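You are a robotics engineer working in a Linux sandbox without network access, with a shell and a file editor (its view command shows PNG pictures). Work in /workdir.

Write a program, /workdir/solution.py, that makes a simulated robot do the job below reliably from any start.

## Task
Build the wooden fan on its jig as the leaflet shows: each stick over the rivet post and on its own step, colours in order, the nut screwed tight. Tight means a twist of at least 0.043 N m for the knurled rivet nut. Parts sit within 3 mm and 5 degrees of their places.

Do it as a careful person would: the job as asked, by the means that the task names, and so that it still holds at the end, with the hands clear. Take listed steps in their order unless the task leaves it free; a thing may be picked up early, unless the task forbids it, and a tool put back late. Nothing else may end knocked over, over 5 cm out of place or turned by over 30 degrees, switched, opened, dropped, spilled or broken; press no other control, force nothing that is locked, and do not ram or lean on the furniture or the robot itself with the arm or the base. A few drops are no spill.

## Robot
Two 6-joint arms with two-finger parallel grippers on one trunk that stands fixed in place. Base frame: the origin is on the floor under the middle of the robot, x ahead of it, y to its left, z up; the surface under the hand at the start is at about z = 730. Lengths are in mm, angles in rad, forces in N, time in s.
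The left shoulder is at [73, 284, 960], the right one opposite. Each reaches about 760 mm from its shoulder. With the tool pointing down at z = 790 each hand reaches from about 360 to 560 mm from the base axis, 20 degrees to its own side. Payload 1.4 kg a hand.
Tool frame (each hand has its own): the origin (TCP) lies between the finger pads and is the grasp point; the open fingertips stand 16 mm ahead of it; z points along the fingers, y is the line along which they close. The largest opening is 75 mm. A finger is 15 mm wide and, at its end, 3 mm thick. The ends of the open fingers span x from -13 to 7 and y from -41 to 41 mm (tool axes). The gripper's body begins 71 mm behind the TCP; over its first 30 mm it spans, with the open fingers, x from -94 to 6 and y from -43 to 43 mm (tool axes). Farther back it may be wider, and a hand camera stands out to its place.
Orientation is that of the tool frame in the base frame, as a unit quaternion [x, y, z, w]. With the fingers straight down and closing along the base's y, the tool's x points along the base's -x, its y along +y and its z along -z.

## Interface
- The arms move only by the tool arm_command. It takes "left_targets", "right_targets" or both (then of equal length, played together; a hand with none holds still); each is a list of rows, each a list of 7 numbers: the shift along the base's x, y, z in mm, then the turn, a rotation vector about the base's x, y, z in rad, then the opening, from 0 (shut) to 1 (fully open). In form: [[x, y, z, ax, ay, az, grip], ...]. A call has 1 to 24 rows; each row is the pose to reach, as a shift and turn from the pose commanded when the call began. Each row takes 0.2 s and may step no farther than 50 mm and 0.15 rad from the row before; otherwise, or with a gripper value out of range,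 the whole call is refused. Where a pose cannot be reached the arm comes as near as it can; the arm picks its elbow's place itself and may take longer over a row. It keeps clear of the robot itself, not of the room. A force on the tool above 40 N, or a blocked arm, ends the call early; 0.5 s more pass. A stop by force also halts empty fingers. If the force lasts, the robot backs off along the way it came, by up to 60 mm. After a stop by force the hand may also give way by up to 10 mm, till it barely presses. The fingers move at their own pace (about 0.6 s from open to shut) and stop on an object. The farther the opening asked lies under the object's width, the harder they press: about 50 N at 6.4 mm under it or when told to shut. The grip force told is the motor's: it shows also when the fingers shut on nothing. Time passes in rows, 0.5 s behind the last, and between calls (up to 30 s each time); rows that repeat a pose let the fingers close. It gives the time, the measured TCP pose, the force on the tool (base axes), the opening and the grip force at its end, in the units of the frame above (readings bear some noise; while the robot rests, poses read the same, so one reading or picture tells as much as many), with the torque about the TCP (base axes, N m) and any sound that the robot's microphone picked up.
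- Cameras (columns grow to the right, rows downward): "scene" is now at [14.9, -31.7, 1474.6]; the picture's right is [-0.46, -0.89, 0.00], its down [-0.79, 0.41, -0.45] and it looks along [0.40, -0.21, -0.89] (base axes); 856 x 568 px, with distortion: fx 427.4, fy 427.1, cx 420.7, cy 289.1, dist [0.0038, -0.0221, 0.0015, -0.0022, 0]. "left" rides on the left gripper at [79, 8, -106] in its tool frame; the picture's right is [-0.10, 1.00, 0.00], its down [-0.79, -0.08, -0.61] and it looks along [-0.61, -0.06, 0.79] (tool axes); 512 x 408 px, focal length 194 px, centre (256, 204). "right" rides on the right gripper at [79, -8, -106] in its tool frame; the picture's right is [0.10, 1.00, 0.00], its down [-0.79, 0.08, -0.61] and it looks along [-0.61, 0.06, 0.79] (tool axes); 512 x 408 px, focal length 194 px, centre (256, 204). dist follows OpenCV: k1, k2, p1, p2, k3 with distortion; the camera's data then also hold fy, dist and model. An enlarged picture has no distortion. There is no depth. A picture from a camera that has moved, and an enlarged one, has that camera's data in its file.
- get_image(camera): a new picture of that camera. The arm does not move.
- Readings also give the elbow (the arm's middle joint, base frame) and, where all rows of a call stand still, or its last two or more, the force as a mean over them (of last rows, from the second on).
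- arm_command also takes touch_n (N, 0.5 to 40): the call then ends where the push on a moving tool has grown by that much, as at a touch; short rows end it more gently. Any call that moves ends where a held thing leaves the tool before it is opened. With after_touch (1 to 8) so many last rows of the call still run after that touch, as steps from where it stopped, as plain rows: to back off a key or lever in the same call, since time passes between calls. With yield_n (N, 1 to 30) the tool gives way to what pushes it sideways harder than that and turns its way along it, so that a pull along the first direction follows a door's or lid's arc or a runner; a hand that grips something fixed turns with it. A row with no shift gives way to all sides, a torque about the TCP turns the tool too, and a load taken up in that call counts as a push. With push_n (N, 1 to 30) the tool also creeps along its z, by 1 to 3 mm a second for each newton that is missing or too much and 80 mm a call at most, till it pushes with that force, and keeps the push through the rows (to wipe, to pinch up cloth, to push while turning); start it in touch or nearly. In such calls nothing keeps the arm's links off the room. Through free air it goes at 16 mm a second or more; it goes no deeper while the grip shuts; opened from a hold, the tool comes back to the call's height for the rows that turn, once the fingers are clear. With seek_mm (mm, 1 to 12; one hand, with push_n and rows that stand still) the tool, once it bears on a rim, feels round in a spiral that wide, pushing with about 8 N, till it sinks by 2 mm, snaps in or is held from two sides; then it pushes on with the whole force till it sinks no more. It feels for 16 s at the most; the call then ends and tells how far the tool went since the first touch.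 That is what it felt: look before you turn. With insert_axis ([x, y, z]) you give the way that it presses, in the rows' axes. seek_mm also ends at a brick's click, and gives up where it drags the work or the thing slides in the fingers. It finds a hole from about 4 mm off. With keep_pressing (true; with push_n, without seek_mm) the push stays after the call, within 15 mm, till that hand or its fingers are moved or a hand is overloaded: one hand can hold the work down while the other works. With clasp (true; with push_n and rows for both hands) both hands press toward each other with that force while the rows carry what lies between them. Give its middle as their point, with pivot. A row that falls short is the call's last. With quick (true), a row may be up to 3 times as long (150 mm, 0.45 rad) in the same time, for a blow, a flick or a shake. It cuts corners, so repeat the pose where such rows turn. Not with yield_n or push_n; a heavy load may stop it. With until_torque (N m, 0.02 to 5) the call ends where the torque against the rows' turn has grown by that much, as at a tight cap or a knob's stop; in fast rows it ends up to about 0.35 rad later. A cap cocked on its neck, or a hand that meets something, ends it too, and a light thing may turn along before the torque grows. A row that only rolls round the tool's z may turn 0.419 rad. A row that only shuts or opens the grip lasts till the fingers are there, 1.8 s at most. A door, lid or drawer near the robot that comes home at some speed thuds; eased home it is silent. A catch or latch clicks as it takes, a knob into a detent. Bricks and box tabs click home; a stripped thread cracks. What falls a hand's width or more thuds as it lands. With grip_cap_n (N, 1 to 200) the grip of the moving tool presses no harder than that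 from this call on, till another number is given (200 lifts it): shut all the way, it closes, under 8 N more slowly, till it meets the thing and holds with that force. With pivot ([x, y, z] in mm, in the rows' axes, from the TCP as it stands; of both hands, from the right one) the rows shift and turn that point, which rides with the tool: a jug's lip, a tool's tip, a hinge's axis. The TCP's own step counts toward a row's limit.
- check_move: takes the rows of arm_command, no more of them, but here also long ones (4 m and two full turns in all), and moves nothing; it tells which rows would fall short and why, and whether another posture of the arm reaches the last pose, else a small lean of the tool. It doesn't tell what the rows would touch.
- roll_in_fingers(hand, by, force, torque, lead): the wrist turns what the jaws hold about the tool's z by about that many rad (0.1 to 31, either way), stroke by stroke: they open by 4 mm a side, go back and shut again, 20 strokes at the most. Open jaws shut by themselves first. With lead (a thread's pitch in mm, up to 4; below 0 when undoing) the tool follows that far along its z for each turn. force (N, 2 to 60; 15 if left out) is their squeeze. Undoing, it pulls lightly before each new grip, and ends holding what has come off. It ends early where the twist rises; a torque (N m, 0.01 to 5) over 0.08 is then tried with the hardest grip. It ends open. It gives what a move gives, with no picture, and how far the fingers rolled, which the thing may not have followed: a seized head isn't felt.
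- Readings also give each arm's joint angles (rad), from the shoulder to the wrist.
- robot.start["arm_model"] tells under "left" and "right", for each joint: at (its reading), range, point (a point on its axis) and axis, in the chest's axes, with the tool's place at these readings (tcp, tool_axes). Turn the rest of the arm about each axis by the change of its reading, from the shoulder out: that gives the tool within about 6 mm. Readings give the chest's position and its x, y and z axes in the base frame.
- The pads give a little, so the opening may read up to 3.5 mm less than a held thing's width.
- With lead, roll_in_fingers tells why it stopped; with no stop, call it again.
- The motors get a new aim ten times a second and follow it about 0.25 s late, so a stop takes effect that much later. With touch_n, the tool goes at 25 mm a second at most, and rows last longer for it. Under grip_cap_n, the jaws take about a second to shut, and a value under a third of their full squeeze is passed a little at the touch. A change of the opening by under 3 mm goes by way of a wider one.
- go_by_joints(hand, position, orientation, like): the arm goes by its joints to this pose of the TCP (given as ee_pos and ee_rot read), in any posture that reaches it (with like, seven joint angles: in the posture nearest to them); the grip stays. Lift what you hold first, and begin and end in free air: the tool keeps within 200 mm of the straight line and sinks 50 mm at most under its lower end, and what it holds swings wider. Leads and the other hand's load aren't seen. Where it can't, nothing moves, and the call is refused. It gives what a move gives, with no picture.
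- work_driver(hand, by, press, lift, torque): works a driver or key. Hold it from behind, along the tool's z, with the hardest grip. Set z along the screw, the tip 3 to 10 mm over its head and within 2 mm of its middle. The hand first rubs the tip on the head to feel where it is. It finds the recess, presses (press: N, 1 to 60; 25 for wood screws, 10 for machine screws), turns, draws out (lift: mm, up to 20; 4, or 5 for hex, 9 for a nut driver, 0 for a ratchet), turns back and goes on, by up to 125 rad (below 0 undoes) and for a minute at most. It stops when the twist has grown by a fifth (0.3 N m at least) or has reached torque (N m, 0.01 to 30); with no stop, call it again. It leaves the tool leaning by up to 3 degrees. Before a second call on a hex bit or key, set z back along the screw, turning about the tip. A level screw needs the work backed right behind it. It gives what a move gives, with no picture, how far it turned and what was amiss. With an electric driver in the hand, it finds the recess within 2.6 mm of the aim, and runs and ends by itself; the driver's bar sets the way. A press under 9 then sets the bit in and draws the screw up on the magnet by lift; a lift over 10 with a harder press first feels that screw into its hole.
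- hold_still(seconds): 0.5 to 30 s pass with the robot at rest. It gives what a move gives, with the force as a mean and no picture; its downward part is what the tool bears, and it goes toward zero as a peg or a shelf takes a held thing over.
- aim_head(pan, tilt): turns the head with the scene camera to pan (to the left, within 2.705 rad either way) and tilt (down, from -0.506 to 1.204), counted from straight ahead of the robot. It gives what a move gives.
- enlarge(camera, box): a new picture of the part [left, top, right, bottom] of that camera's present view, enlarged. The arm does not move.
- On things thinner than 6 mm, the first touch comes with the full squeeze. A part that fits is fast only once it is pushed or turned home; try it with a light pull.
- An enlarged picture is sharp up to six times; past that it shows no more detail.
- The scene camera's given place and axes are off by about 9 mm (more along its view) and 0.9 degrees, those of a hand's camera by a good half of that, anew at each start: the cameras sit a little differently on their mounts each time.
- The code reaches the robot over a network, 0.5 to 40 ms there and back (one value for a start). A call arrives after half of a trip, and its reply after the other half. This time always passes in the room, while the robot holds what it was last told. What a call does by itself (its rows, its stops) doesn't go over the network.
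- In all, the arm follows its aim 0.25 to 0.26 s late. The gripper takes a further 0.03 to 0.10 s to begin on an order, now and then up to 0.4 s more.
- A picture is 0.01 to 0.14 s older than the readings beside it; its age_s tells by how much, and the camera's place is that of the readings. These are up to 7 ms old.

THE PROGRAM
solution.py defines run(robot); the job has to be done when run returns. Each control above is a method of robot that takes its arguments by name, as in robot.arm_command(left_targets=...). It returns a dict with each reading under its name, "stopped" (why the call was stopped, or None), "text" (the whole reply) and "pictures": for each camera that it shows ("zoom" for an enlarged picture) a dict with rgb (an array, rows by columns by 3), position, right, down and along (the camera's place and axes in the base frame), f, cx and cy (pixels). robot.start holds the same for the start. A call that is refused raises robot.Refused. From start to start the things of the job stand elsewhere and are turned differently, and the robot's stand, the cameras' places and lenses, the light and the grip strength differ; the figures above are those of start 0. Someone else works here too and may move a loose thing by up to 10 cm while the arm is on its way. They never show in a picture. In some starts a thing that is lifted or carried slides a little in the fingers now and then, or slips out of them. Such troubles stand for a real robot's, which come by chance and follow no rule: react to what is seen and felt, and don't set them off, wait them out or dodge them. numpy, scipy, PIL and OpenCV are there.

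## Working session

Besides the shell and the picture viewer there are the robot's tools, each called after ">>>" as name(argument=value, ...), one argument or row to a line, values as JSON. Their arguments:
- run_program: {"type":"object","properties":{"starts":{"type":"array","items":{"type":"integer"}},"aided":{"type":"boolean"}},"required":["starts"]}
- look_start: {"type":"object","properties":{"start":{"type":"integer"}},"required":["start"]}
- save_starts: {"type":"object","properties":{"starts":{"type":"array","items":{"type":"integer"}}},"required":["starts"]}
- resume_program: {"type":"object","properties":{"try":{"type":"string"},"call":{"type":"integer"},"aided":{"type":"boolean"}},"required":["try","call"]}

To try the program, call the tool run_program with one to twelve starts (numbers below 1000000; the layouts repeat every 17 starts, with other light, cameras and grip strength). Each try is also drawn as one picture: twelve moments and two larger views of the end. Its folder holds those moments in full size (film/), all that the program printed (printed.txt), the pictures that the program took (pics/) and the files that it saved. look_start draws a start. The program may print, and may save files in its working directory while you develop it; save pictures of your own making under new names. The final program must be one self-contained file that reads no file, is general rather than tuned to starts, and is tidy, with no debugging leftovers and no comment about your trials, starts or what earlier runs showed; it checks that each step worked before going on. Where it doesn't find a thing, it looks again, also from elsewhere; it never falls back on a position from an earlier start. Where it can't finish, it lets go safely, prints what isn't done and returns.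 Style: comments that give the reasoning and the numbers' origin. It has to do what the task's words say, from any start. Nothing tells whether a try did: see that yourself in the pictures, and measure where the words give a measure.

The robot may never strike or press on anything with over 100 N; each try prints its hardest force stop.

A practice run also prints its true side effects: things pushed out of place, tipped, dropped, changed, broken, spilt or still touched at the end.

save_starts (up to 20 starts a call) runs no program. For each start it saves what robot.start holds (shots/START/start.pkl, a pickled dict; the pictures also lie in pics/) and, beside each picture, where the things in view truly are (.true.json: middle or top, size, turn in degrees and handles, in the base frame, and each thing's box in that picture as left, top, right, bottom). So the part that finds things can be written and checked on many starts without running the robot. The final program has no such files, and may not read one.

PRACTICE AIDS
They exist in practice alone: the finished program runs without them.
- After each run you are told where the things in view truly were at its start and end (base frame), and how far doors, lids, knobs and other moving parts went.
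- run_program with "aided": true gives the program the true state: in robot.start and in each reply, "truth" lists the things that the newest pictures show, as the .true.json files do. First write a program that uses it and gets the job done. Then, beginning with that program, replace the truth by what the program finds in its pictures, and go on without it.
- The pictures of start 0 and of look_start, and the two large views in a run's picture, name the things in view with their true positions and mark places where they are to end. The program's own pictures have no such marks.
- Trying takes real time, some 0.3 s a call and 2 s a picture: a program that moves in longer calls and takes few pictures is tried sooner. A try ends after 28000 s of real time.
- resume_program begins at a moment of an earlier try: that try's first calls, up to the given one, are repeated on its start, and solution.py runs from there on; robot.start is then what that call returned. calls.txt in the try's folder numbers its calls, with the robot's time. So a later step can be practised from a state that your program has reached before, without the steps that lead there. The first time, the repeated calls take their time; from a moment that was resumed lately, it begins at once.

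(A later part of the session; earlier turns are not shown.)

```bash
cd /workdir; cat src/55_eyes* src/60_hands*
```

```text
# ------------------------------------------------------------------------------------------
# Finding and measuring things with the hand cameras.
# ------------------------------------------------------------------------------------------

KINDS = {"post": POST_KIND, "washer": WASHER_KIND, "nut": NUT_KIND,
         **dict.fromkeys(COLOURS, STICK_KIND), "guard": GUARD_KIND}
ANYWHERE = doubt(30, 8, 3, 10)  # a part that may lie on the table, the jig or a rack
# The share of its edge points that must lie on real edges to count as seeing a thing: where it
# can hardly be missing, where it is expected, and where none was expected.
GOOD, FAIR, SURE = 0.6, 0.7, 0.8


class Eyes:
    def __init__(self, robot):
        self.arms = [Arm(robot, "left"), Arm(robot, "right")]
        self.arms[0].other, self.arms[1].other = self.arms[::-1]
        self.world = World(self.arms)
        self.jig, self.racks = Thing("jig", JIG_KIND), []

    def fitted(self):
        return [thing for thing in self.world.things if thing.carrier is self.jig]

    def loose(self, name):
        return [thing for thing in self.world.things if thing.name == name and not thing.carrier]

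    def views(self, arm, pictures, hidden_by=(), bodies=()):
        bodies = [*bodies, *(apply(arm.place, body) for body in gripper_bulk(arm.width)),
                  *(body for thing in hidden_by if thing for body in thing.bulk)]
        return [View(picture, arm.place @ arm.mount, bodies) for picture in pictures]

    def close_up(self, arm, thing, margin):
        corners = thing.kind.corners
        if thing.carrier is arm:
            corners = corners[corners[:, 0] < 40]
        return arm.photograph(apply(thing.place, corners), margin)

    def calibrate(self, arm):
        """Finds where the camera sits on the hand from where it sees the open fingertips."""
        tips = end_of(fingers(arm.width, -14, 0.65, 8.3), TIP - 24, arm.mount[:3, 3])
        view = View(arm.photograph(apply(arm.place, tips.lines[0][:, :3]), 16), arm.mount)
        fit = max((best_fit([view], tips, pose(z * Z), doubt(8, 5, 0.3, 0.5), 16, keep=5)
                   for z in range(-12, 13, 6)), key=lambda fit: fit.quality)
        # A fit on a finger's ridge instead of its outline gets three quarters of the edges.
        arm.calibrated = fit.quality > 0.86
        if arm.calibrated:
            arm.mount = inverse(fit.pose) @ arm.mount

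    def built_jig(self, arm, picture, place):
        """The jig's shape with what is built on it: the sticks hide some edges and add their own."""
        built = [apply(place @ thing.pose, body) for thing in self.fitted() for body in thing.shape.bulk]
        view = View(picture, arm.place @ arm.mount, built)
        bare = self.jig.shape.edges(view.eye)
        marks = STICK_KIND.shape.edges(view.eye)
        marks = marks[(marks[:, 0] > 155) | (np.abs(marks[:, 1]) < 6) & (marks[:, 0] > 65)][::3]
        return Shape([bare[view.sees(apply(place, bare[:, :3]))]] + [
            np.c_[apply(thing.pose, marks[:, :3]), marks[:, 3:] @ thing.pose[:3, :3].T]
            for thing in self.fitted() if thing.name in COLOURS])

    def locate(self, arm, thing, picture, radius, yaws=(0.0,)):
        """Measures a loose thing near where it is thought to be; tells whether it was there."""
        self.world.loosen(thing, doubt(radius / 4, 0.01, 0.01, 0.2 + np.ptp(yaws) / DEGREE / 4))
        prior, views = self.world.expect(arm, thing), self.views(arm, [picture], [arm.held])
        shape = self.built_jig(arm, picture, thing.pose) if thing is self.jig else thing.shape
        radius += 2 * np.sqrt(max(prior[0, 0], prior[1, 1]))
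        fit = best_fit(views, shape, thing.pose, prior, radius, yaws)
        if fit.quality < SURE:  # an error of tilt or height distorts what the scan compares
            fits = [best_fit(views, shape, thing.pose, 4 * prior, radius, yaws, lift=z) for z in (-8, -4, 4, 8)]
            fit = max(fit, *fits, Fit(views, shape, thing.pose, prior, 8, fit.step), key=lambda fit: fit.quality)
        other = thing.name in COLOURS and stick_colour(views[0], fit.pose) not in (None, thing.name)
        if fit.quality < FAIR or other:
            return False
        self.world.learn(arm, thing, fit)
        return True

    def measure(self, arm, thing, pictures, prior, radius=3.0, hidden_by=(), shape=None, start=pose()):
        """Fits a thing that rides on an arm or the jig; start and the doubt are in its own axes."""
        axes = np.kron(np.eye(2), thing.place[:3, :3])
        return best_fit(self.views(arm, pictures, hidden_by), shape or thing.shape, thing.place @ start,
                        axes @ prior @ axes.T, radius)

    def trial(self, arm, place, spread):
        """The doubt in the pose of a new thing as the arm's camera sees it."""
        lever, slot = arm.leverage(place[:3, 3]), self.world.slot(arm)
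        return spread + lever @ self.world.doubt[np.ix_(slot, slot)] @ lever.T

    def recognise(self, arm, views, thing, fit):
        """Takes a fit for this thing, if it agrees with what is known of it."""
        prior, step = self.world.expect(arm, thing), step_between(thing.pose, fit.pose)
        agrees = step @ np.linalg.solve(prior + fit.doubt, step) < 30  # chi square, six numbers
        if agrees:
            self.world.learn(arm, thing, Fit(views, fit.shape, thing.pose, prior, 1.0, step))
        return agrees

    def search(self, arm, missing):
        """Takes in what a wide view shows: the jig, all sticks, and the missing small parts."""
        picture = arm.panorama()
        self.world.fade(arm)
        chart = Chart(self.views(arm, [picture], [arm.held])[0])
        # Sticks show an arm's errors best and so come first, unless some may lie on a moved jig.
        if not self.fitted():
            self.find_sticks(arm, picture, chart)
        self.find_jig(arm, picture, chart)
        if self.jig in self.world.things:
            if self.fitted():
                self.find_sticks(arm, picture, chart)
            for name in missing & {"post", "washer", "nut"}:
                self.find_small_parts(arm, picture, chart, name)

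    def find_jig(self, arm, picture, chart):
        spread = doubt(30, 0.3, 0.05, 10)
        for cell, yaw in chart.plates():
            place = chart.place(self.views(arm, [picture])[0], cell, PLATE, yaw) @ pose(-PLATE_MIDDLE)
            views, prior = self.views(arm, [picture], [arm.held]), self.trial(arm, place, spread)
            shape = self.built_jig(arm, picture, place)
            steps = scan(views[0], shape, place, 30, np.arange(-6, 7, 3) * DEGREE, 3)[0]
            fit = max((Fit(views, shape, place, prior, reach, step)
                       for step in steps for reach in (5, 14)), key=lambda fit: fit.quality)
            if fit.quality > FAIR and fit.count > 100:
                if self.jig not in self.world.things or not self.recognise(arm, views, self.jig, fit):
                    self.world.put(self.jig, place, spread)
                    self.world.learn(arm, self.jig, fit)
                return

    def find_sticks(self, arm, picture, chart):
        for cell, yaw in chart.sticks():
            views = self.views(arm, [picture], [arm.held])
            place = chart.place(views[0], cell, STICK_LEVEL, yaw) @ pose(-DIAMONDS[3] * X)
            fit = best_fit(views, STICK_KIND.shape, place, self.trial(arm, place, ANYWHERE), 4)
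            name = stick_colour(views[0], fit.pose)
            if fit.quality < SURE or not name or self.in_fan(fit.pose):
                continue
            if any(self.recognise(arm, views, twin, fit) for twin in self.loose(name)):
                continue
            for twin in self.loose(name):
                if length(twin.pose[:2, 3] - fit.pose[:2, 3]) < 30:
                    self.world.forget(twin)
            stick = Thing(name, KINDS[name])
            self.world.put(stick, raised(place, STICK_KIND.bottom - stick.kind.bottom), doubt(30, 0.7, 0.3, 10))
            if self.recognise(arm, views, stick, fit):
                self.racks.append(stick.pose)
            else:
                self.world.put(stick, place, ANYWHERE)
                self.world.learn(arm, stick, fit)

    def in_fan(self, place):
        """Whether a stick at this place is one of those fitted: these lie 30 mm apart at their steps."""
        ends = [0 * X, 137 * X]
        return any(length((apply(stick.place, ends) - apply(place, ends))[:, :2]).max() < 10
                   for stick in self.fitted() if stick.name in COLOURS)

    def find_small_parts(self, arm, picture, chart, name):
        kind, spread = KINDS[name], doubt(30, 8, 0.3, 30)
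        yaws = np.arange(0, 90, 15) * DEGREE if kind is POST_KIND else (0.0,)
        for cell in chart.small_parts(kind):
            views = self.views(arm, [picture], [arm.held])
            # What stands out is the top of a washer or nut, but the lower half of the post.
            top = PLATE - kind.bottom - 6
            place = raised(chart.place(views[0], cell, max(top, PLATE)), min(top - PLATE, 0))
            if self.taken(place):
                continue
            fit = best_fit(views, kind.shape, place, self.trial(arm, place, spread), 14, yaws)
            whole = views[0].sees(apply(fit.pose, kind.corners)).all()
            if fit.quality >= SURE and whole and is_white(views[0], fit.pose) == (kind is WASHER_KIND):
                # From afar, the size of so small a thing tells its distance poorly.
                z = np.clip(fit.pose[2, 3] + kind.bottom, TABLE, STICK_LEVEL - 2) - kind.bottom
                way = views[0].on_plane(views[0].project(fit.pose[:3, 3]), z) - fit.pose[:3, 3]
                if not self.taken(pose(way) @ fit.pose):
                    part = Thing(name, kind)
                    self.world.put(part, place, spread)
                    self.world.learn(arm, part, fit)
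                    part.pose = pose(way) @ part.pose
                    self.world.loosen(part, doubt(4, 5, 0.01, 3))

    def taken(self, place):
        """Whether what shows at a place is one of the jig's pins or a small part already known."""
        x, y, _ = apply(inverse(self.jig.pose), place[:3, 3])
        pins = abs(np.hypot(x, y) - 137) < 22 and abs(np.arctan2(y, x)) < STEP_ANGLES[0] + 0.25
        return pins or any(length(thing.place[:2, 3] - place[:2, 3]) < 22
                           for thing in self.world.things if thing.kind.folds > 1)


# ------------------------------------------------------------------------------------------
# Picking up and putting in place.
# ------------------------------------------------------------------------------------------

POST_TOP = POST_HEIGHT - SOCKET_DEPTH
# Where to aim, in mm off the measured place, when a part has not gone in at once.
NUDGES = 0.8 * np.array([0 * X, 0 * X, X, -X, Y, -Y, 0 * X, 2 * X, -2 * X, X + Y, -X - Y, X - Y, Y - X])
CLEAR = 55.0  # a lift that takes the fingertips from the plate to above the post
PAD_GIVE = 4.5  # the opening reads up to 3.5 mm under a held thing's width, and is noisy
# The nut goes down by its 1 mm pitch for six turns. Fingers that squeeze it with 24 N slip at
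# some 0.2 N m: well over the 0.043 N m asked, and clear of the 0.07 N m that the wrist's own
# friction can show.
NUT_HOME, SQUEEZE, TIGHT = POST_TOP + NUT_HEIGHT - 5.2, 24, 0.115


class Hands(Eyes):
    def __init__(self, robot):
        super().__init__(robot)
        self.unchecked = None  # the arm that has just fitted a part, and its pose over the jig
        self.last_turns = 0.0  # those made on the nut since it is nearly down

    def lose(self, thing):
        self.world.forget(thing)
        raise Trouble(f"the {thing.name} is not where it was")

    def holds(self, arm, kind):
        return kind.width - PAD_GIVE < arm.width < kind.width + 3

    def pick(self, arm, thing, grip):
        kind = thing.kind
        arm.opening = kind.width + 19
        arm.travel(raised(thing.pose @ grip, 45), CRUISE)
        yaws = np.arange(-4, 5, 2) * DEGREE if kind.folds < 12 else (0.0,)
        if not self.locate(arm, thing, self.close_up(arm, thing, 22), 8, yaws):
            self.lose(thing)
        # Over a floor, the fingers are lined up just above it and then set down on it.
        hover = kind.bottom - kind.ends + 2.5 if lies_flat(kind, thing.pose) else 0.0
        for _ in range(4):
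            arm.settle(raised(thing.pose @ grip, hover))
            if not self.locate(arm, thing, self.close_up(arm, thing, 8), 3):
                self.lose(thing)
            miss = step_between(raised(thing.pose @ grip, hover), arm.place)
            if length(miss[:2]) < 2.0 and abs(miss[2]) < 1.0:
                break
        if hover:
            arm.sink(raised(thing.pose @ grip, hover - 5), 1.2)
        held = inverse(arm.place) @ thing.pose
        arm.set_fingers(0)
        if not self.holds(arm, kind):
            arm.set_fingers(kind.width + 19)
            self.lose(thing)
        held[1, 3] = 0  # the fingers have pushed it to their middle
        thing.came_from, thing.pose, thing.carrier, arm.held = thing.pose, held, arm, thing
        arm.move(raised(arm.place, 25))

    def aim(self, arm, goal):
        """The tool pose that brings the held thing to a pose on the jig."""
        return self.jig.pose @ goal @ inverse(arm.held.pose)

    def miss(self, arm, goal):
        return step_between(self.jig.pose @ goal, arm.held.place)

    def see_jig(self, arm, radius=3.0):
        whole = arm.photograph(self.jig.bulk[0], 10)
        if not self.locate(arm, self.jig, whole, radius):
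            self.lose(self.jig)
        return whole

    def see_held(self, arm, whole, shape=None):
        """Measures the part in the fingers, where it may have slid or tipped."""
        part = arm.held
        pictures = [self.close_up(arm, part, 14), whole]
        fit = self.measure(arm, part, pictures, doubt(1.5, 1.2, 1.5, 2), shape=shape)
        if fit.quality < (0.85 if part.kind.folds == 1 else 0.68):  # brass shows weak edges
            grasp = pose(apply(inverse(part.pose), (TIP - 3) * Z))
            fits = [self.measure(arm, part, pictures, doubt(4, 3, 3, 2), 12, shape=shape, start=grasp @ pose(
                rotation=turn(tilt * DEGREE * part.pose[1, :3])) @ inverse(grasp)) for tilt in range(-15, 16, 5)]
            fit = max(fit, *fits, key=lambda other: other.quality + 0.1 * (other is fit))
        if fit.quality < GOOD or not self.holds(arm, part.kind):
            raise Trouble(f"the {part.name} is not seen in the fingers")
        part.pose = inverse(arm.place) @ fit.pose

    def see_post(self, arm):
        """The fit of the post's tip, which has half a millimetre of play in its socket."""
        post = self.fitted()[0]
        tip = end_of([SHAFT], POST_HEIGHT - 7, apply(inverse(post.place) @ arm.place, arm.mount[:3, 3]))
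        picture = arm.photograph(apply(post.place, SHAFT), 6)
        return self.measure(arm, post, [picture], doubt(0.8, 0.1, 0.1, 0.1), 2.0, [arm.held], tip)

    def arrive(self, arm, mouth):
        """Carries the part to just beyond its mouth, where both are in plain view."""
        arm.travel(raised(self.aim(arm, mouth), 16) @ pose(-16 * X), self.cruise(arm))
        self.see_held(arm, self.see_jig(arm, 8))

    def cruise(self, arm):
        """The post hangs lower from the fingers than the other parts."""
        return CRUISE + 25 * (arm.held.kind is POST_KIND)

    def line_up(self, arm, goal):
        for _ in range(4):
            arm.settle(self.aim(arm, goal))
            whole = self.see_jig(arm)
            miss = self.miss(arm, goal)
            if length(miss[:2]) < 1.0 and abs(miss[2]) < 1.5 and abs(miss[5]) < 0.8 * DEGREE:
                break
        return whole

    def engage(self, arm, mouth, depth):
        """Lowers the part from its mouth by depth. The arm is soft, so one that misses rests lightly."""
        for nudge in NUDGES:
            self.line_up(arm, pose(nudge + 2 * Z) @ mouth)
            arm.sink(self.aim(arm, pose(nudge - (depth + 2) * Z) @ mouth), 1.2)
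            self.see_held(arm, self.see_jig(arm), SUNK_POST if arm.held.kind is POST_KIND else None)
            miss = self.miss(arm, mouth)
            if miss[2] < -0.7 * depth and length(miss[:2]) < 2.5:
                return
        raise Trouble(f"the {arm.held.name} does not go in")

    def seat_post(self, arm, goal):
        mouth = raised(goal, SOCKET_DEPTH)
        self.arrive(arm, mouth)
        self.engage(arm, mouth, SOCKET_DEPTH)

    def over_post(self, arm, goal):
        """Brings the part to the post; gives the pose in which its underside meets the tip."""
        mouth = raised(goal, POST_TOP - arm.held.kind.bottom - goal[2, 3])
        self.arrive(arm, mouth)
        tip = self.see_post(arm)
        if tip.quality >= GOOD:
            return pose(tip.step[:3] @ self.jig.pose[:3, :3]) @ mouth
        if tip.count >= 20:  # else the part or the fingers hide it
            raise Trouble("the post is not seen in its socket")
        return mouth

    def thread(self, arm, goal):
        mouth = self.over_post(arm, goal)
        # The fingertips reach below the part, so it is let go where they are just clear.
        tips = apply(inverse(arm.held.pose), np.vstack(fingers(arm.width, 0, 0, 3)))
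        drop = max(arm.held.kind.bottom - tips[:, 2].min(), 0) + 0.5
        way = mouth[2, 3] - goal[2, 3] - drop
        self.engage(arm, mouth, min(way, 8))
        arm.sink(self.aim(arm, raised(mouth, -way)))

    def start_nut(self, arm, goal):
        """The thread takes the nut at the first touch; lifting it then would pull the post out."""
        mouth = self.over_post(arm, goal)
        self.see_held(arm, self.line_up(arm, raised(mouth, 7)))
        self.line_up(arm, raised(mouth, 6))
        try:
            arm.sink(self.aim(arm, raised(mouth, -4)), 1.2)
            arm.move(self.aim(arm, raised(mouth, -3) @ level(yaw=-0.25)))
        except Trouble as trouble:
            print(trouble)

    def let_go(self, arm, place, carrier=None):
        part, arm.held = arm.held, None
        self.world.forget(part)  # so that the parts on the jig stay listed from the bottom up
        self.world.put(part, place, doubt(4, 1, 0.3, 2))
        part.carrier = carrier
        arm.set_fingers(part.kind.width + 8)
        arm.move(raised(arm.place, CLEAR), 8)

    def lay_down(self, arm, spot):
        kind = arm.held.kind
        tool = raised(spot, max(kind.bottom - kind.ends, 0)) @ inverse(arm.held.pose)
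        arm.travel(raised(tool, 25), self.cruise(arm))
        arm.settle(raised(tool, 3))
        arm.sink(raised(tool, -3), 1.2)
        self.let_go(arm, spot)

    def offset(self, arm, part):
        """How far a part on the jig lies from its place, as a step; None if it isn't seen there."""
        post, whole = self.fitted()[0], self.see_jig(arm)
        if part is post:
            fit = self.see_post(arm)
        else:
            pictures = [arm.photograph(apply(part.place, ring(12, 0)), 8), whole]
            stump = np.vstack([apply(post.place, ring(2.8, POST_HEIGHT)), apply(part.place, ring(2.8, 0))])
            views = self.views(arm, pictures, bodies=[] if part.kind is NUT_KIND else [stump])
            fit = best_fit(views, part.shape, part.place, doubt(0.6, 3, 0.5, 1.5), 4)
        return fit.step if fit.quality >= GOOD else None

    def tighten(self, arm, nut, grip, first, last):
        """Turns the nut, stroke by stroke, till it is down and the fingers slip on it."""
        middle, slips = (first + last) / 2, 0
        ready = level(nut.pose[2, 3] * Z, middle) @ grip
        arm.opening = NUT_KIND.width + 11
        arm.travel(raised(self.jig.pose @ ready, 30), CRUISE)
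        self.see_jig(arm, 8)
        arm.settle(self.jig.pose @ ready)
        for _ in range(60):
            step = self.offset(arm, nut)
            if step is None:
                self.unchecked = arm, raised(ready, CLEAR)
                raise Trouble("the nut is not seen on the post")
            nut.pose = raised(nut.pose, 0.8 * step[2])
            down = nut.pose[2, 3] < NUT_HOME + 1
            # A nut this low has a turn left at most, so fingers that went round twice have slipped.
            if down and (slips >= 3 or self.last_turns > 2):
                return arm.move(raised(arm.place, CLEAR), 8)
            # Slipping fingers roll off the nut in a long stroke.
            half = min(first - middle, 0.5 if down or slips else np.pi)
            if slips >= 4:  # a nut that binds while it is still high up is turned back
                half, slips = middle - first, 0
            axis = self.jig.pose @ level(nut.pose[2, 3] * Z)
            arm.swing(axis, grip, middle, middle + half)
            arm.set_fingers(0, SQUEEZE)
            # A little push keeps the post down in its socket.
            arm.swing(raised(axis, -1.5), grip, middle + half, middle - half)
            gripped = self.holds(arm, NUT_KIND)
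            slips = slips + 1 if gripped and arm.twist > TIGHT else 0
            self.last_turns += (gripped and down) * half / np.pi
            arm.set_fingers(NUT_KIND.width + 11)
            arm.swing(axis, grip, middle - half, middle)
        raise Trouble("the nut does not come tight")
```

```bash
cd /workdir; cat src/70_job*; cat dev/wrap.py; cat dev/build.sh dev/lg.sh dev/ed.py; cat dev/v.py my/ck.py
```

```text
# ------------------------------------------------------------------------------------------
# The job, in the leaflet's order.
# ------------------------------------------------------------------------------------------

HALF_FAN = ["guard", "red", "orange", "yellow", "green", "blue"]
# Where a hand goes to look round: its x, how far inward of its shoulder, its z, its yaw inward and
# its pitch (degrees). It goes outward only as far as the room is known to be free.
LOOKOUTS = [(330, 0, 975, 0, 12), (310, 170, 975, 20, 12), (270, 20, 960, 0, -15),
            (250, 240, 940, 0, -15), (270, -200, 960, -35, 0), (400, 90, 930, 0, 14),
            (380, 280, 920, 0, 14), (380, -150, 930, -30, 12), (300, 90, 900, -25, 0), (300, 200, 900, 45, 0)]
SETBACKS = 8  # for one part, before giving up


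def leaflet():
    """The name of each part in turn, with the poses on the jig that all count as its place."""
    top = STEP_HEIGHTS[-1] - GUARD_KIND.bottom
    steps = [("post", -SOCKET_DEPTH, 0), ("washer", WASHER_HEIGHT, 0)]
    steps += [(name, height - KINDS[name].bottom, angle)
              for name, height, angle in zip(HALF_FAN + HALF_FAN[::-1], STEP_HEIGHTS, STEP_ANGLES)]
    steps += [("washer", top + WASHER_HEIGHT, 0), ("nut", POST_TOP + NUT_HEIGHT + 0.5, 0)]
    return [(name, np.array([level(z * Z, yaw + more) for more in
                             np.linspace(0, 2 * np.pi, KINDS[name].folds, endpoint=False)]))
            for name, z, yaw in steps]


class Job(Hands):
    def __init__(self, robot):
        super().__init__(robot)
        self.steps, self.tight = leaflet(), False
        self.working, self.table = self.arms[0], None

    @property
    def to_do(self):
        return self.steps[len(self.fitted()):]

    def lacking(self, name):
        held = sum(bool(arm.held) and arm.held.name == name for arm in self.arms)
        return sum(other == name for other, _ in self.to_do) - held - len(self.loose(name))

    def missing(self):
        return {name for name in KINDS if self.lacking(name) > 0} | ({"jig"} - {
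            thing.name for thing in self.world.things})

    def needed(self):
        return {"jig", *(name for name, _ in self.to_do[:1])}

    def use(self, arm):
        if self.working is not arm:
            self.working.travel(self.working.rest, 900)
        self.working = arm

    def look_round(self, setbacks):
        """Looks from place to place till each arm knows its errors and nothing is missing."""
        lookouts = [(arm, *lookout) for pair in range(0, len(LOOKOUTS), 2) for arm in self.arms[::-1]
                    for lookout in LOOKOUTS[pair:pair + 2]]
        first, last = self.table is None, self.working
        if not first:  # what has gone missing is most likely near where the hand was at work
            lookouts.sort(key=lambda lookout: length((self.lookout(*lookout) - last.place)[:2, 3])
                          + 200 * (lookout[0] is not last))
        for count, (arm, *lookout) in enumerate(lookouts, 1):
            self.use(arm)
            arm.opening = 0 if arm.calibrated else OPENING
            # Each new round looks a little differently.
            arm.travel(self.lookout(arm, *lookout) @ level(yaw=0.25 * np.sin(setbacks)), 900)
            if not arm.calibrated:
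                self.calibrate(arm)
            if arm.calibrated:
                self.search(arm, self.missing())
            for name in COLOURS:
                if self.lacking(name) < 0:  # the one known nearest to the newest has been moved there
                    *older, newest = self.loose(name)
                    self.world.forget(min(older or [newest], key=lambda old: length((old.pose - newest.pose)[:3, 3])))
            if first and self.world.things:
                self.mark_out()
            if not self.missing() and all(arm.calibrated for arm in self.arms) and (count >= 4 or not first):
                break
        if self.missing() & self.needed() or first and self.missing():
            raise Trouble("not found: " + ", ".join(sorted(self.missing())))
        if first:
            self.table = self.mark_out()

    def lookout(self, arm, x, inward, z, yaw, pitch):
        inward = max(inward, min(130 - arm.room, 0))
        return hand([x, arm.base[1] - arm.sign * inward, z], -arm.sign * yaw * DEGREE, pitch * DEGREE)

    def mark_out(self):
        """The table reaches at least as far as the things on it, and so does the free room.

        Each arm is to rest folded up high, and turned as far outward as that room allows.
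        """
        corners = np.vstack([apply(*obstacle) for obstacle in self.obstacles()])[:, :2]
        for arm in self.arms:
            arm.room = np.max(arm.sign * (corners[:, 1] - arm.base[1]))
            # The folded hand stands 300 mm out from the swing axis.
            swing = arm.sign * np.arcsin(np.clip(arm.room / 300, 0, 0.85))
            arm.rest = hand(arm.base + turn(swing * Z) @ [200, 0, 30], swing)
        return corners.min(axis=0) - 15, corners.max(axis=0)

    def obstacles(self, but=None):
        return ([(thing.place, thing.kind.corners) for thing in self.world.things if thing is not but]
                + [(place, RACK) for place in self.racks])

    def plan_for(self, thing, goals):
        return plan(self.arms, thing, goals, self.jig.pose, self.obstacles(thing), self.table)

    def choose(self):
        """Of two like parts, takes the one that leaves the easier work for both."""
        name, goals = self.to_do[0]
        later = [goals for other, goals in self.to_do[1:] if other == name]
        choices = []
        for thing in self.loose(name):
            cost, *way = self.plan_for(thing, goals)
            cost += sum(min(self.plan_for(other, then)[0], 100) for then in later
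                        for other in self.loose(name) if other is not thing)
            choices.append((cost, thing, *way))
        return min(choices, key=lambda choice: choice[0])

    def fetch(self):
        cost, part, arm, grip, goal, direct = self.choose()
        if cost == np.inf:
            raise Trouble(f"neither arm can bring the {part.name} to its place")
        self.use(arm)
        self.pick(arm, part, grip)
        if direct:
            self.deliver(arm, goal)
        else:
            self.lay_down(arm, goal)

    def deliver(self, arm, goal):
        {POST_KIND: self.seat_post, NUT_KIND: self.start_nut}.get(arm.held.kind, self.thread)(arm, goal)
        self.unchecked = arm, inverse(self.jig.pose) @ raised(arm.place, CLEAR)
        self.let_go(arm, goal, self.jig)

    def put_aside(self, arm):
        """Lays the held part where it is easiest to take up again, else where it came from."""
        part = arm.held
        spots = free_spots(part.kind, self.obstacles(part), self.table)
        costs = (strain(arm, spots @ inverse(part.pose))
                 + np.min([taking(each, part.kind, spots).min(axis=-1) for each in self.arms], axis=0))
        self.lay_down(arm, spots[np.argmin(costs)] if np.isfinite(costs).any() else part.came_from)

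    def check(self, arm, above):
        """The last part must lie within the task's 3 mm and 5 degrees, with a margin, in some view."""
        self.use(arm)
        part = self.fitted()[-1]
        for view in (above, above @ pose([25, 0, -15]), level(yaw=0.6) @ above, level(yaw=-0.6) @ above):
            if length(step_between(self.jig.pose @ view, arm.place)[:3]) > 20 or view is not above:
                if strain(arm, self.jig.pose @ view) == np.inf:
                    continue
                arm.travel(self.jig.pose @ view, CRUISE)
            step = self.offset(arm, part)
            if step is not None and length(step[:2]) < 2.5 and abs(step[2]) < 3 and abs(step[5]) < 4 * DEGREE:
                self.unchecked = None
                return
        self.unchecked = None
        self.lose(part)

    def advance(self, setbacks):
        """Does the next thing, whatever state the last one has left."""
        holding = next((arm for arm in self.arms if arm.held), None)
        if self.table is None or self.missing() & self.needed():
            self.look_round(setbacks)
        elif holding:
            self.use(holding)
            goals = self.to_do[0][1]
            costs = strain(holding, self.aim(holding, goals))
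            if setbacks % 3 and costs.min() < 2 * HANDOVER:
                self.deliver(holding, goals[np.argmin(costs)])
            else:
                self.put_aside(holding)
        elif self.unchecked:
            self.check(*self.unchecked)
        elif self.to_do:
            self.fetch()
        else:
            nut = self.fitted()[-1]
            arm, *stroke = best_stroke(self.arms, self.jig.pose @ level(nut.pose[2, 3] * Z))
            self.use(arm)
            self.tighten(arm, nut, *stroke)
            self.tight = True

    def withdraw(self):
        """After a setback: finds out whether the part is still held, and lifts the hand clear."""
        arm = self.working
        if arm.held:
            arm.set_fingers(0)
            if not self.holds(arm, arm.held.kind):
                self.world.forget(arm.held)
                arm.held = None
        if not arm.held:
            arm.set_fingers(min(arm.width + 8, OPENING))
        arm.move(raised(arm.place, max(CRUISE + 25 - arm.place[2, 3], 1)), 8)
        self.attempt(arm.regain)

    def work(self):
        setbacks, went_well = [0] * (len(self.steps) + 1), True
        while not self.tight and max(setbacks) <= SETBACKS:
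            went_well = (went_well or self.attempt(self.withdraw)) and self.attempt(
                self.advance, setbacks[len(self.fitted())])
            setbacks[len(self.fitted())] += not went_well

    def attempt(self, action, *arguments):
        try:
            action(*arguments)
        except (Trouble, self.working.robot.Refused) as trouble:
            print(f"Setback: {trouble}.")
            return False
        return True

    def leave(self, arm):
        """Sets down whatever the hand still holds, and takes it clear."""
        self.use(arm)
        self.withdraw()
        if arm.held:
            self.attempt(self.put_aside, arm)
        arm.travel(arm.rest, 900)


def run(robot):
    job = Job(robot)
    for arm in job.arms:
        job.attempt(arm.travel, arm.rest, 940)
    job.work()
    for arm in job.arms:
        if arm is job.working or arm.held:
            job.attempt(job.leave, arm)
    if not job.tight:
        print("Not done: " + ", ".join([f"fit the {name}" for name, _ in job.to_do] + ["tighten the nut."]))


# ================= development wrapper (not part of the final program) =================
import zlib, pickle, time, os, json, traceback
np.set_printoptions(precision=2, suppress=True, linewidth=200)
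_LOG = open('log.txt', 'w'); _FITS = []; _PECKS = []; _STATE = dict(t=0.0, calls=0, pic=0)
def log(*a):
    print(f"[{_STATE['t']:6.1f} c{_STATE['calls']}]", *a, file=_LOG, flush=True)
def dg(s): return np.r_[s[:3], s[3:] / DEGREE]
class _Robot:
    def __init__(s, r): s._r = r; s.start = r.start; s.Refused = r.Refused
    def __getattr__(s, n):
        if n.startswith('__'): raise AttributeError(n)
        def f(**kw):
            r = getattr(s._r, n)(**kw); _STATE['calls'] += 1; _STATE['t'] = r.get('time_s', _STATE['t']); _STATE['last'] = r if 'right_wrist_force' in r else _STATE.get('last')
            if n not in ('arm_command', 'enlarge', 'get_image') or r.get('stopped') or 'reach' in r['text'] or 'sound' in r['text'] or 'heard' in r['text'] or 'short' in r['text']:
                log('CALL', n, {k: v for k, v in kw.items() if 'targets' not in k}, ' | '.join(l for l in r['text'].split('\n') if not l.startswith(('left_', 'right_', 'chest', 'time_s', 'head'))))
            return r
        return f
def overlay(view, shape, place, label=''):
    im = (np.clip((view.picture.rgb[:, :, ::-1] / 255) ** .75 * 1.1, 0, 1) * 255).astype(np.uint8).copy()
    px = view.draw(shape, place)[1]; ok = view.free[view.cell(px)] > 0
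    for u in px[ok]: cv2.circle(im, (int(round(u[0])), int(round(u[1]))), 0 if view.picture.focal < 300 else 1, (255, 0, 255), -1)
    cv2.putText(im, label, (4, 400), 0, .5, (0, 0, 255), 1, cv2.LINE_AA); return im
_best_fit = best_fit
def best_fit(views, shape, place, prior, radius, yaws=(0.0,), *a, **kw):
    t = time.process_time(); fit = _best_fit(views, shape, place, prior, radius, yaws, *a, **kw); n = len(_FITS)
    name = {id(k.shape): s for s, k in globals().items() if isinstance(k, Kind)}.get(id(shape), 'other').replace('_KIND', ''); tag = 'jig' if name == 'other' and np.ptp(shape.lines[0][:, 0]) > 100 else name
    log(f'  fit{n} {tag} q={fit.quality:.2f} n={fit.count} r={radius:.0f}', dg(fit.step), f'{time.process_time() - t:.2f}s')
    _FITS.append(dict(name=name, tag=tag, shape=None if name != 'other' else [l.astype(np.float32) for l in shape.lines], bodies=shape.bodies if name == 'other' else None, place=place, prior=prior, radius=radius, yaws=yaws, step=fit.step, q=fit.quality,
                      views=[(v.picture.number, v.camera, zlib.compress(np.packbits(v.free).tobytes())) for v in views]))
    return fit
_pic_init = Picture.__init__
def _pi(s, data):
    _pic_init(s, data); s.number = _STATE['calls']
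Picture.__init__ = _pi
def _traced(cls, name, after=None):
    f = getattr(cls, name)
    def g(s, *a, **kw):
        if not after: log(name, *[getattr(x, 'name', getattr(x, 'side', '')) for x in a])
        r = f(s, *a, **kw)
        if after: after(s, a, r)
        return r
    setattr(cls, name, g)
_traced(Arm, 'settle', lambda s, a, r: log('  settle miss(read)', dg(step_between(a[0], s.place)), 'dq', (s.joints - s.joints_for(a[0])) * 1e3, s.ways) or _PECKS.append((s.side, s.joints, s.solve(s.sent), s.joints_for(a[0]), s.ways, s.joints_for(raised(a[0], 20)))))
_traced(Arm, 'sink', lambda s, a, r: log('  sink miss(read)', dg(step_between(a[0], s.place)), 'F', _STATE['last'][s.side + '_wrist_force']))
_traced(Arm, 'set_fingers', lambda s, a, r: log('  fingers', a[0], '->', s.width, _STATE['last'][s.side + '_gripper_force']))
_traced(World, 'learn', lambda s, a, r: log('    learn', a[1].name, a[1].pose[:3, 3], round(yaw_of(a[1].pose) / DEGREE, 1), 'off', a[0].offsets / DEGREE, 'left', dg(a[0].leftover)))
_trouble = Trouble.__init__
def _tr(s, *a):
    log('TROUBLE', *a); _STATE['lost'] = _STATE.get('lost', 0) + ('not found' in a[0]); _trouble(s, *a)
Trouble.__init__ = _tr
for _n in ('pick', 'let_go', 'arrive', 'engage', 'lay_down', 'start_nut', 'tighten'): _traced(Hands, _n)
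for _n in ('look_round', 'withdraw', 'put_aside', 'leave'): _traced(Job, _n)
_traced(Hands, 'miss', lambda s, a, r: log('  MISS', dg(r)))
_traced(Hands, 'see_held', lambda s, a, r: log('  in hand', dg(step_between(DOWN, a[0].held.pose)), a[0].width))
_traced(Hands, 'see_post', lambda s, a, r: log('  post', r.step[:2], round(r.quality, 2), r.count))
_traced(Hands, 'offset', lambda s, a, r: log('OFFSET', a[1].name, None if r is None else dg(r), a[1].pose[2, 3]))
_traced(Eyes, 'calibrate', lambda s, a, r: log('CAL', a[0].side, a[0].calibrated, a[0].mount[:3, 3]))
_traced(Eyes, 'search', lambda s, a, r: log('SEARCHED', a[0].side, a[0].place[:3, 3], 'missing', sorted(s.missing()), [(t.name, t.pose[:3, 3].round().tolist()) for t in s.world.things if t.kind.folds > 1 and not t.carrier]))
_traced(Arm, 'swing', lambda s, a, r: log('  swing', round(a[2] / DEGREE), round(a[3] / DEGREE), 'twist', s.twist, 'w', s.width, 'F', _STATE['last'][s.side + '_wrist_force'], 'miss', dg(step_between(a[0] @ level(yaw=a[3]) @ a[1], s.place))))
_traced(Job, 'choose', lambda s, a, r: log('PLAN', len(s.to_do), f'{r[0]:.1f}', r[1].name, r[1].pose[:3, 3], r[2].side, dg(step_between(DOWN, r[3]))[3:], r[4][:3, 3], round(yaw_of(r[4]) / DEGREE), r[5]))
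_advance = Job.advance
def _adv(s, n):
    if _STATE.get('lost', 0) >= 2: raise KeyboardInterrupt
    checkpoint(s, f'fitted {len(s.fitted())} setbacks {n}'); _advance(s, n)
Job.advance = _adv
_panorama = Arm.panorama
def _pano(s):
    p = _panorama(s); cv2.imwrite(f'pano{p.number}.jpg', np.clip(p.rgb[:, :, ::-1], 0, 255).astype(np.uint8), [cv2.IMWRITE_JPEG_QUALITY, 96])
    json.dump(dict(f=float(p.focal), cx=float(p.centre[0] + .5), cy=float(p.centre[1] + .5)), open(f'pano{p.number}.json', 'w')); return p
Arm.panorama = _pano
class _Pickler(pickle.Pickler):
    def persistent_id(s, o):
        if isinstance(o, _Robot): return 'robot'
        if isinstance(o, Picture): return 'lens'
        if isinstance(o, (Kind, Shape)):
            for n, k in globals().items():
                if n.endswith('_KIND') and (k is o or k.shape is o): return n + ('' if k is o else '.shape')
        if isinstance(o, type) and o.__name__ in ('Job', 'Arm', 'World', 'Thing'): return o.__name__
def checkpoint(job, tag=''):
    _Pickler(open(f"ck_{_STATE['calls']}.pkl", 'wb')).dump(job); log('CHECKPOINT', tag)
def restore(robot, path):
    class U(pickle.Unpickler):
        def persistent_load(s, n):
            if n == 'lens': return Picture(pickle.load(open('/workdir/shots/0/start.pkl', 'rb'))['pictures']['right'])
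            return robot if n == 'robot' else eval(n)
    _STATE['calls'] = int(path.split('_')[-1][:-4]); job = U(open(path, 'rb')).load()
    job.steps = leaflet(); job.last_turns = getattr(job, 'last_turns', 0.0)
    if not hasattr(job.arms[0], 'shift'):
        for a in job.arms: a.shift = np.zeros(6)
        old = job.world.doubt; keep = np.r_[0:6, 12:18, 18:24, 30:36, 36:len(old) + 12]
        job.world.doubt = np.zeros((len(old) + 12,) * 2); job.world.doubt[np.ix_(keep, keep)] = old
    for a in job.arms: a.read(robot.start)
    return job
def finish(robot, path):
    job = restore(robot, path); job.work()
    for arm in job.arms:
        if arm is job.working or arm.held: job.attempt(job.leave, arm)
    print('tight' if job.tight else 'NOT DONE'); return job
_run = globals().get('run')
def run(robot):
    try: (globals().get('main') or _run)(_Robot(robot))
    except KeyboardInterrupt: print('dev stop')
    except Exception: log(traceback.format_exc()); print(traceback.format_exc()[-150:])
    finally: pickle.dump(_FITS, open('fits.pkl', 'wb')); pickle.dump(_PECKS, open('pecks.pkl', 'wb'))
#!/bin/bash
# build.sh [dev files...]: no args = clean build
cd /workdir; cat src/*.py > solution.py; for f in "$@"; do cat dev/$f.py >> solution.py; done; python3 -m py_compile solution.py
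#!/bin/bash
# lg.sh RUN from_call to_call [extra grep -v pattern]
awk -v a=$2 -v b=$3 '{ if (match($0,/ c[0-9]+\]/)) { c=substr($0,RSTART+2,RLENGTH-3)+0 } if (c>=a && c<=b) print }' /workdir/runs/$1/log.txt | grep -v -e learn -e CHECKPOINT -e "${4:-zzzz}" | sed -e 's/ dq \[.*//' -e 's/ [0-9.]*s$//' -e 's/  */ /g' -e 's/^\[ *[0-9.]* /[/' | cut -c1-170
def sub(path, a, b, n=1):
    path='/workdir/'+path; s=open(path).read(); assert a in s, (path,a); open(path,'w').write(s.replace(a,b,n))
def between(path, a, b, new):
    path='/workdir/'+path; s=open(path).read(); i=s.index(a); j=s.index(b,i) if b else len(s); open(path,'w').write(s[:i]+new+s[j:])
"""viewer: v.py RUN cols scale items...   items: c43 (picture of call 43), c40-50, f12 (fit overlay), f12-15"""
import zlib, sys, glob, json, pickle, re, os
sys.path.insert(0, '/workdir/dev')
from mont import mont
exec(''.join(open(f).read() for f in sorted(glob.glob('/workdir/src/*.py'))))
np.set_printoptions(precision=2, suppress=True, linewidth=200)
src = open('/workdir/dev/wrap.py').read(); exec(src[src.index('def overlay'):src.index('_best_fit =')]); exec(src[src.index('def dg'):src.index('class _Robot')])
class Run:
    def __init__(s, name):
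        s.dir = glob.glob(f'/workdir/runs/{name}')[0]
        s.fits = pickle.load(open(s.dir + '/fits.pkl', 'rb')) if os.path.exists(s.dir + '/fits.pkl') else []
        fs = sorted(glob.glob(s.dir + '/pics/*zoom.png'), key=lambda f: int(f.split('/')[-1].split('_')[0]))
        calls = [int(l.split()[0].rstrip(':.')) for l in open(s.dir + '/calls.txt') if 'enlarge' in l]
        s.files = dict(zip(calls[::-1], fs[::-1]))
        s.files.update({int(f.split('pano')[-1][:-4]): f for f in glob.glob(s.dir + '/pano*.jpg')})
    def picture(s, call):
        f = s.files[call]; d = json.load(open(f[:-4] + '.json')); d['rgb'] = cv2.imread(f)[:, :, ::-1].copy(); return Picture(d)
    def fit(s, n):
        d = s.fits[n]; vs = []
        for num, cam, free in d['views']:
            v = View(s.picture(num), cam); v.free = np.unpackbits(np.frombuffer(zlib.decompress(free), np.uint8) if isinstance(free, bytes) else free).reshape(v.free.shape); vs.append(v)
        return vs, (Shape(d['shape'], d.get('bodies') or (), spacing=.8) if d['name'] == 'other' else globals()[d['name'] + '_KIND'].shape), d
if __name__ == '__main__':
    ims, lab = [], []; r = Run(sys.argv[1])
    for a in sys.argv[4:]:
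        if a[0] not in 'cf': r = Run(a); continue
        lo, hi = int(a[1:].split('-')[0]), int(a[1:].split('-')[-1])
        for n in range(lo, hi + 1):
            if a[0] == 'c':
                if n in r.files: ims.append((np.clip((cv2.imread(r.files[n]) / 255) ** .75 * 1.1, 0, 1) * 255).astype(np.uint8)); lab.append(f'c{n}')
            elif n < len(r.fits):
                vs, sh, d = r.fit(n); ims.append(overlay(vs[0], sh, stepped(d['place'], d['step']), f"{d['name']} q={d['q']:.2f}")); lab.append(f"f{n} c{d['views'][0][0]}")
    mont(ims, '/workdir/my/m.png', int(sys.argv[2]), float(sys.argv[3]), lab)
import sys; _a=sys.argv; sys.argv=['x']; exec(open('/workdir/dev/v.py').read().split("if __name__")[0]); sys.argv=_a
def load(path):
    class U(pickle.Unpickler):
        def persistent_load(s, n):
            if n == 'lens': return Picture(pickle.load(open('/workdir/shots/0/start.pkl', 'rb'))['pictures']['right'])
            return None if n == 'robot' else eval(n)
    return U(open(path,'rb')).load()
def cks(run): return sorted(glob.glob(f'/workdir/runs/{run}/ck_*.pkl'),key=lambda f:int(f.split('_')[-1][:-4]))
```

```bash
cd /workdir; ls runs | tail -14; cat my/k3.py; echo ----; cat my/k4.py; for s in 139 147 149; do echo == $s; grep -n -m1 "engage" runs/032_start$s/log.txt; done
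```

```text
030_start126
031_start126
032_start136
032_start137
032_start138
032_start139
032_start140
032_start141
032_start142
032_start143
032_start144
032_start145
032_start147
032_start149
exec(open('/workdir/my/ck.py').read())
for run in sorted(glob.glob('/workdir/runs/032*')):
    P=pickle.load(open(run+'/pecks.pkl','rb'))
    for side in ('left','right'):
        R=[p for p in P if p[0]==side][:60]
        if len(R)<5: continue
        tr=np.array([p[2]-p[1] for p in R])*1e3; w=np.array([p[4] for p in R]); out=[]
        for j in range(6):
            s=''
            for k in (1,-1):
                t=tr[w[:,j]==k,j]
                if len(t)>2: s+=f"{'+' if k>0 else ' /'}{np.median(t):.0f}({1.48*np.median(np.abs(t-np.median(t))):.0f})"
            out.append(f'{s:17s}' if j in (1,2,3) else f'{s:8s}')
        print(run[-3:],side[0],*out)
P=pickle.load(open('/workdir/runs/032_start139/pecks.pkl','rb'))
R=[p for p in P if p[0]=='left']
for side,q,sent,goal,ways,above in R[:3]+R[330:333]+R[480:483]:
    print('q',q.round(2),'travel',((goal-above)*1e3).round(),'lead',((sent-goal)*1e3).round(),'trail',((sent-q)*1e3).round())
P=pickle.load(open('/workdir/runs/032_start136/pecks.pkl','rb'))
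R=[p for p in P if p[0]=='right']
for side,q,sent,goal,ways,above in R[:12:2]:
    print('q',q.round(2),'travel',((goal-above)*1e3).round(),'lead',((sent-goal)*1e3).round(),'trail',((sent-q)*1e3).round())
----
exec(open('/workdir/my/ck.py').read())
F=np.array([5,22,10,9.5,11,9])*1e-3
for run in sorted(glob.glob('/workdir/runs/032*')):
    P=pickle.load(open(run+'/pecks.pkl','rb')); job=load(cks(run.split('/')[-1])[0])
    for side in ('left','right'):
        a=job.arms[side=='right']; R=[p for p in P if p[0]==side][:25]
        if len(R)<5: continue
        m=np.array([dg(step_between(a.forward(p[2]),a.forward(p[1]+p[4]*F))) for p in R])
        print(run[-3:],side[0],'median',np.median(m,axis=0).round(1),'mad',(1.48*np.median(np.abs(m-np.median(m,axis=0)),axis=0)).round(1))
        if run[-3:]=='143' and side=='right': print(m[:7].round(1))
== 139
246:[  72.1 c117] engage left  
== 147
298:[ 113.8 c159] engage right  
== 149
217:[ 127.1 c176] engage right  
```

```bash
cd /workdir; dev/lg.sh 032_start149 60 260 fit | head -120; head -30 runs/032_start149/calls.txt | cut -c1-250 | tail -5
```

```text
[c62] SEARCHED left [309.06 130.79 971.98] missing ['green'] [('washer', [302.0, -495.0, 751.0]), ('nut', [328.0, -84.0, 740.0]), ('washer', [311.0, 233.0, 751.0]), ('pos
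[c77] SEARCHED right [ 268.54 -278.54 957.15] missing ['green'] [('washer', [298.0, -494.0, 751.0]), ('nut', [326.0, -84.0, 740.0]), ('washer', [310.0, 233.0, 751.0]), ('
[c91] SEARCHED right [250.29 -61.19 939.18] missing ['green'] [('washer', [298.0, -494.0, 751.0]), ('nut', [326.0, -84.0, 740.0]), ('washer', [310.0, 233.0, 751.0]), ('po
[c106] SEARCHED left [272.47 281.03 958.35] missing ['green'] [('washer', [298.0, -494.0, 751.0]), ('nut', [326.0, -84.0, 740.0]), ('washer', [309.0, 233.0, 751.0]), ('po
[c120] SEARCHED left [248.31 61.54 939.55] missing ['green'] [('washer', [298.0, -494.0, 751.0]), ('nut', [325.0, -84.0, 740.0]), ('washer', [309.0, 233.0, 751.0]), ('pos
[c135] SEARCHED right [ 264.27 -436.74 957.31] missing ['green'] [('washer', [299.0, -495.0, 751.0]), ('nut', [326.0, -84.0, 740.0]), ('washer', [309.0, 233.0, 751.0]), (
[c149] SEARCHED right [ 395.17 -210.85 929.74] missing [] [('washer', [300.0, -495.0, 752.0]), ('nut', [327.0, -84.0, 740.0]), ('washer', [310.0, 233.0, 751.0]), ('post',
[c149] PLAN 16 10.4 post [374.68 307.48 730.94] left [ 7.33 5.62 -104.81] [273.77 13.31 730. ] 0 False
[c150] pick left post 
[c153] settle miss(read) [-0.35 0.31 1.06 -0. 0.11 -0.05]
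[c155] settle miss(read) [ 0.36 -0.19 0.61 -0.06 -0.13 -0.02]
[c157] fingers 0 -> 4.3 54.4
[c158] lay_down left 
[c160] settle miss(read) [-0.4 -0.64 1.64 -0.23 -0.05 -0.34]
[c161] sink miss(read) [-0.31 -1.14 5.35 -0.32 -0.13 -0.1 ] F [-1.0, -0.8, 5.1]
[c161] let_go left 
[c162] fingers 13.8 -> 14.2 0.0
[c163] PLAN 16 0.7 post [273.77 13.31 730. ] right [0. 0. 0.] [-0. -0. -8.] 0 True
[c164] pick right post 
[c168] settle miss(read) [ 0.39 1.22 2.28 0.21 -0.3 -0.04]
[c170] settle miss(read) [ 0.64 0.12 -0.19 -0.11 -0.25 -0.04]
[c172] fingers 0 -> 4.3 53.8
[c173] arrive right 
[c176] in hand [ 0.64 -0.26 50.13 1.19 0.52 0.22] 4.3
[c176] engage right 
[c177] settle miss(read) [ 1.22 -0.01 0.29 -0.11 -0.28 -0.07]
[c178] MISS [ 1.63 -2.8 0.44 -0.39 -0.29 -0.28]
[c179] settle miss(read) [ 0.42 0.5 0.34 -0.05 -0.19 0.06]
[c180] MISS [ 0.57 0.34 0.34 -0.1 -0.2 0.04]
[c181] sink miss(read) [ 0.74 0.73 11.22 -0.1 -0.32 0.16] F [0.3, -0.2, 7.7]
[c183] in hand [ 1.72 -0.39 48.96 1.32 0.79 -0.74] 4.3
[c183] MISS [-0.21 0.64 3.1 -0.19 -0.05 1.17]
[c184] settle miss(read) [-0.21 -0.32 1.92 0.05 0.18 -0.21]
[c185] MISS [-0.39 -0.2 1.31 0.07 0.21 -0.16]
[c186] sink miss(read) [-0.17 0.23 12.61 0.07 0.21 -0.05] F [-0.7, -0.2, 9.4]
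[c188] in hand [ 1.99 -0.42 48.38 1.42 0.76 -0.86] 4.3
[c188] MISS [-0.77 0.08 3.72 -0. 0.19 0.01]
[c189] settle miss(read) [ 0.67 -0.02 2.09 -0.25 -0.14 -0.1 ]
[c190] MISS [ 0.77 -0.23 1.77 -0.22 -0.14 -0.04]
[c191] settle miss(read) [-0.47 0.2 15.25 -0.1 -0.03 0.07]
[c192] MISS [-0.28 0.12 15.77 -0.12 -0.05 0.09]
[c193] settle miss(read) [-0.53 -0.55 15.58 0. 0.06 -0.02]
[c194] MISS [-0.92 -0.79 15.65 -0.05 0.13 -0.15]
[c195] settle miss(read) [-1.8 -1.14 15.65 -0.17 0.13 0.08]
[c196] MISS [-1.49 -1.24 15.81 -0.11 0.09 0.19]
[c198] sink miss(read) [-0.98 -0.62 26.78 0.24 0.08 0.3 ] F [1.9, -0.5, 18.2]
[c200] in hand [ 5.91 -2.14 56.44 2.05 -0.87 -2.33] 4.3
[c200] MISS [-4.2 -1.85 9.51 -0.49 -1.61 1.78]
[c201] settle miss(read) [-0.32 -0.4 9.45 0.02 0.13 -0.17]
[c202] MISS [-0.31 -0.08 7.99 0.03 0.09 -0.22]
[c203] settle miss(read) [-1.41 -0.71 7.79 0.04 0.2 0. ]
[c204] MISS [-1.46 -0.49 7.95 -0.01 0.19 -0.01]
[c205] settle miss(read) [-0.28 0.2 8.05 0.11 0.3 0.11]
[c206] MISS [-0.87 0.02 7.97 0.13 0.29 0.06]
[c207] settle miss(read) [-1.08 -0.58 7.78 -0.01 -0.04 -0.28]
[c208] MISS [-1.02 -0.65 7.88 -0.01 0. -0.22]
[c209] sink miss(read) [-1.18 -0.07 18.88 0.11 0.11 -0.11] F [2.5, -1.0, 14.8]
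[c211] in hand [ 5.27 -2.77 57.06 2.9 -0.79 -4.11] 4.3
[c211] MISS [-1.55 -0.23 9.03 -0.62 0.18 1.68]
[c212] settle miss(read) [-2.14 -1.34 7.82 -0.03 0.53 0.18]
[c213] MISS [-2.67 -1.73 7.28 -0.11 0.52 0.13]
[c214] settle miss(read) [-4.02 -1.5 6.97 -0.32 0.88 0.02]
[c215] MISS [-4.73 -1.93 6.91 -0.33 0.91 0.02]
[c216] settle miss(read) [-1.55 -1.32 7.02 -0.25 0.33 0.01]
[c217] MISS [-1.77 -1.36 7.14 -0.26 0.32 0.1 ]
[c218] settle miss(read) [-1.26 -0.87 6.97 -0.04 0.19 -0.02]
[c219] MISS [-1.42 -1.07 7.14 -0.09 0.18 -0.08]
[c220] sink miss(read) [-1.41 -0.48 18.23 0.03 0.29 -0.08] F [1.6, -1.2, 14.2]
[c222] in hand [ 4.34 -3.08 57.84 3.56 -0.02 -6.06] 4.3
[c222] MISS [-0.87 0.09 8.19 -0.5 0.99 1.95]
[c223] settle miss(read) [-1.49 -0.52 7.14 -0.1 0.32 0.21]
[c224] MISS [-2.05 -0.65 6.22 -0.14 0.38 0.11]
[c225] settle miss(read) [-1.57 -0.79 6.19 -0.14 0.38 -0.01]
[c226] MISS [-1.86 -0.96 6.19 -0.14 0.35 0.01]
[c227] settle miss(read) [-1.11 -1.12 6.29 -0.13 0.46 0.01]
[c228] MISS [-1.6 -1.26 6.18 -0.15 0.47 0.03]
[c229] settle miss(read) [-2.11 -1.1 5.84 -0.27 0.48 -0.09]
[c230] MISS [-2.54 -1.34 6.14 -0.21 0.48 -0.11]
[c231] sink miss(read) [-2.01 0.18 16.97 0.24 0.44 -0.01] F [0.5, -1.5, 12.7]
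[c233] in hand [ 3.59 -4.65 58.42 5.46 0.39 -10.07] 4.0
[c233] MISS [-2.28 -2.06 7.11 -1.54 0.92 4. ]
[c234] settle miss(read) [-1.49 -0.44 6.3 -0.38 0.17 -0.07]
[c235] MISS [-1.64 -0.93 5.36 -0.42 0.2 -0. ]
[c236] settle miss(read) [-1.35 -0.68 5.28 -0.04 0.39 -0.11]
[c237] MISS [-1.63 -0.81 5.31 -0.09 0.33 -0.17]
[c238] settle miss(read) [-1.4 -1.02 5.49 -0.09 0.33 -0.06]
[c239] MISS [-1.75 -1.19 5.43 -0.09 0.3 -0.08]
[c240] settle miss(read) [-1.74 -0.8 5.31 -0.1 0.3 -0.08]
[c241] MISS [-1.97 -0.97 5.41 -0.13 0.3 -0.06]
[c242] sink miss(read) [-2.02 -0.22 16.08 0.23 0.37 0.16] F [1.0, -1.3, 14.9]
[c244] in hand [ 2.66 -4.76 59.26 6.17 1.23 -12.35] 4.0
[c244] MISS [-1.45 -0.19 6.17 -0.38 1.1 2.62]
[c245] settle miss(read) [-4.28 -1.34 5.42 -0.17 0.86 0.07]
[c246] MISS [-5.57 -1.34 4.69 -0.21 0.94 -0.01]
[c247] settle miss(read) [-1.3 -0.05 4.26 0.05 0.33 -0.04]
[c248] MISS [-1.37 -0.31 4.15 0.07 0.32 -0.02]
[c249] settle miss(read) [-1.56 -1.18 4.55 -0.27 0.38 -0.36]
[c250] MISS [-2. -1.29 4.64 -0.28 0.41 -0.31]
[c251] settle miss(read) [-2.08 -1.12 4.69 -0.36 0.64 -0.07]
[c252] MISS [-2.6 -1.47 4.76 -0.34 0.53 -0.17]
[c253] sink miss(read) [-2.11 -0.3 15.31 0.24 0.44 0.06] F [0.4, -1.6, 11.8]
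[c255] in hand [ 1.83 -4.83 59.67 6.57 2.08 -13.38] 4.0
[c255] MISS [-0.36 -0.24 5.62 -0.03 1.3 1.18]
[c256] settle miss(read) [-1.37 0.05 -2.46 0.06 0.31 -0.03]
[c257] MISS [-1.71 -0.17 -3.55 0. 0.36 -0.02]
[c258] settle miss(read) [-1.94 -1.39 4.25 -0.19 0.63 -0.24]
[c259] MISS [-2.47 -1.58 4.37 -0.1 0.6 -0.25]
[c260] settle miss(read) [-1.06 -0.47 -3.42 -0.03 0.36 -0.26]
26 15.8 s enlarge
27 15.8 s enlarge
28 15.8 s enlarge
29 15.9 s enlarge
30 15.9 s enlarge
```

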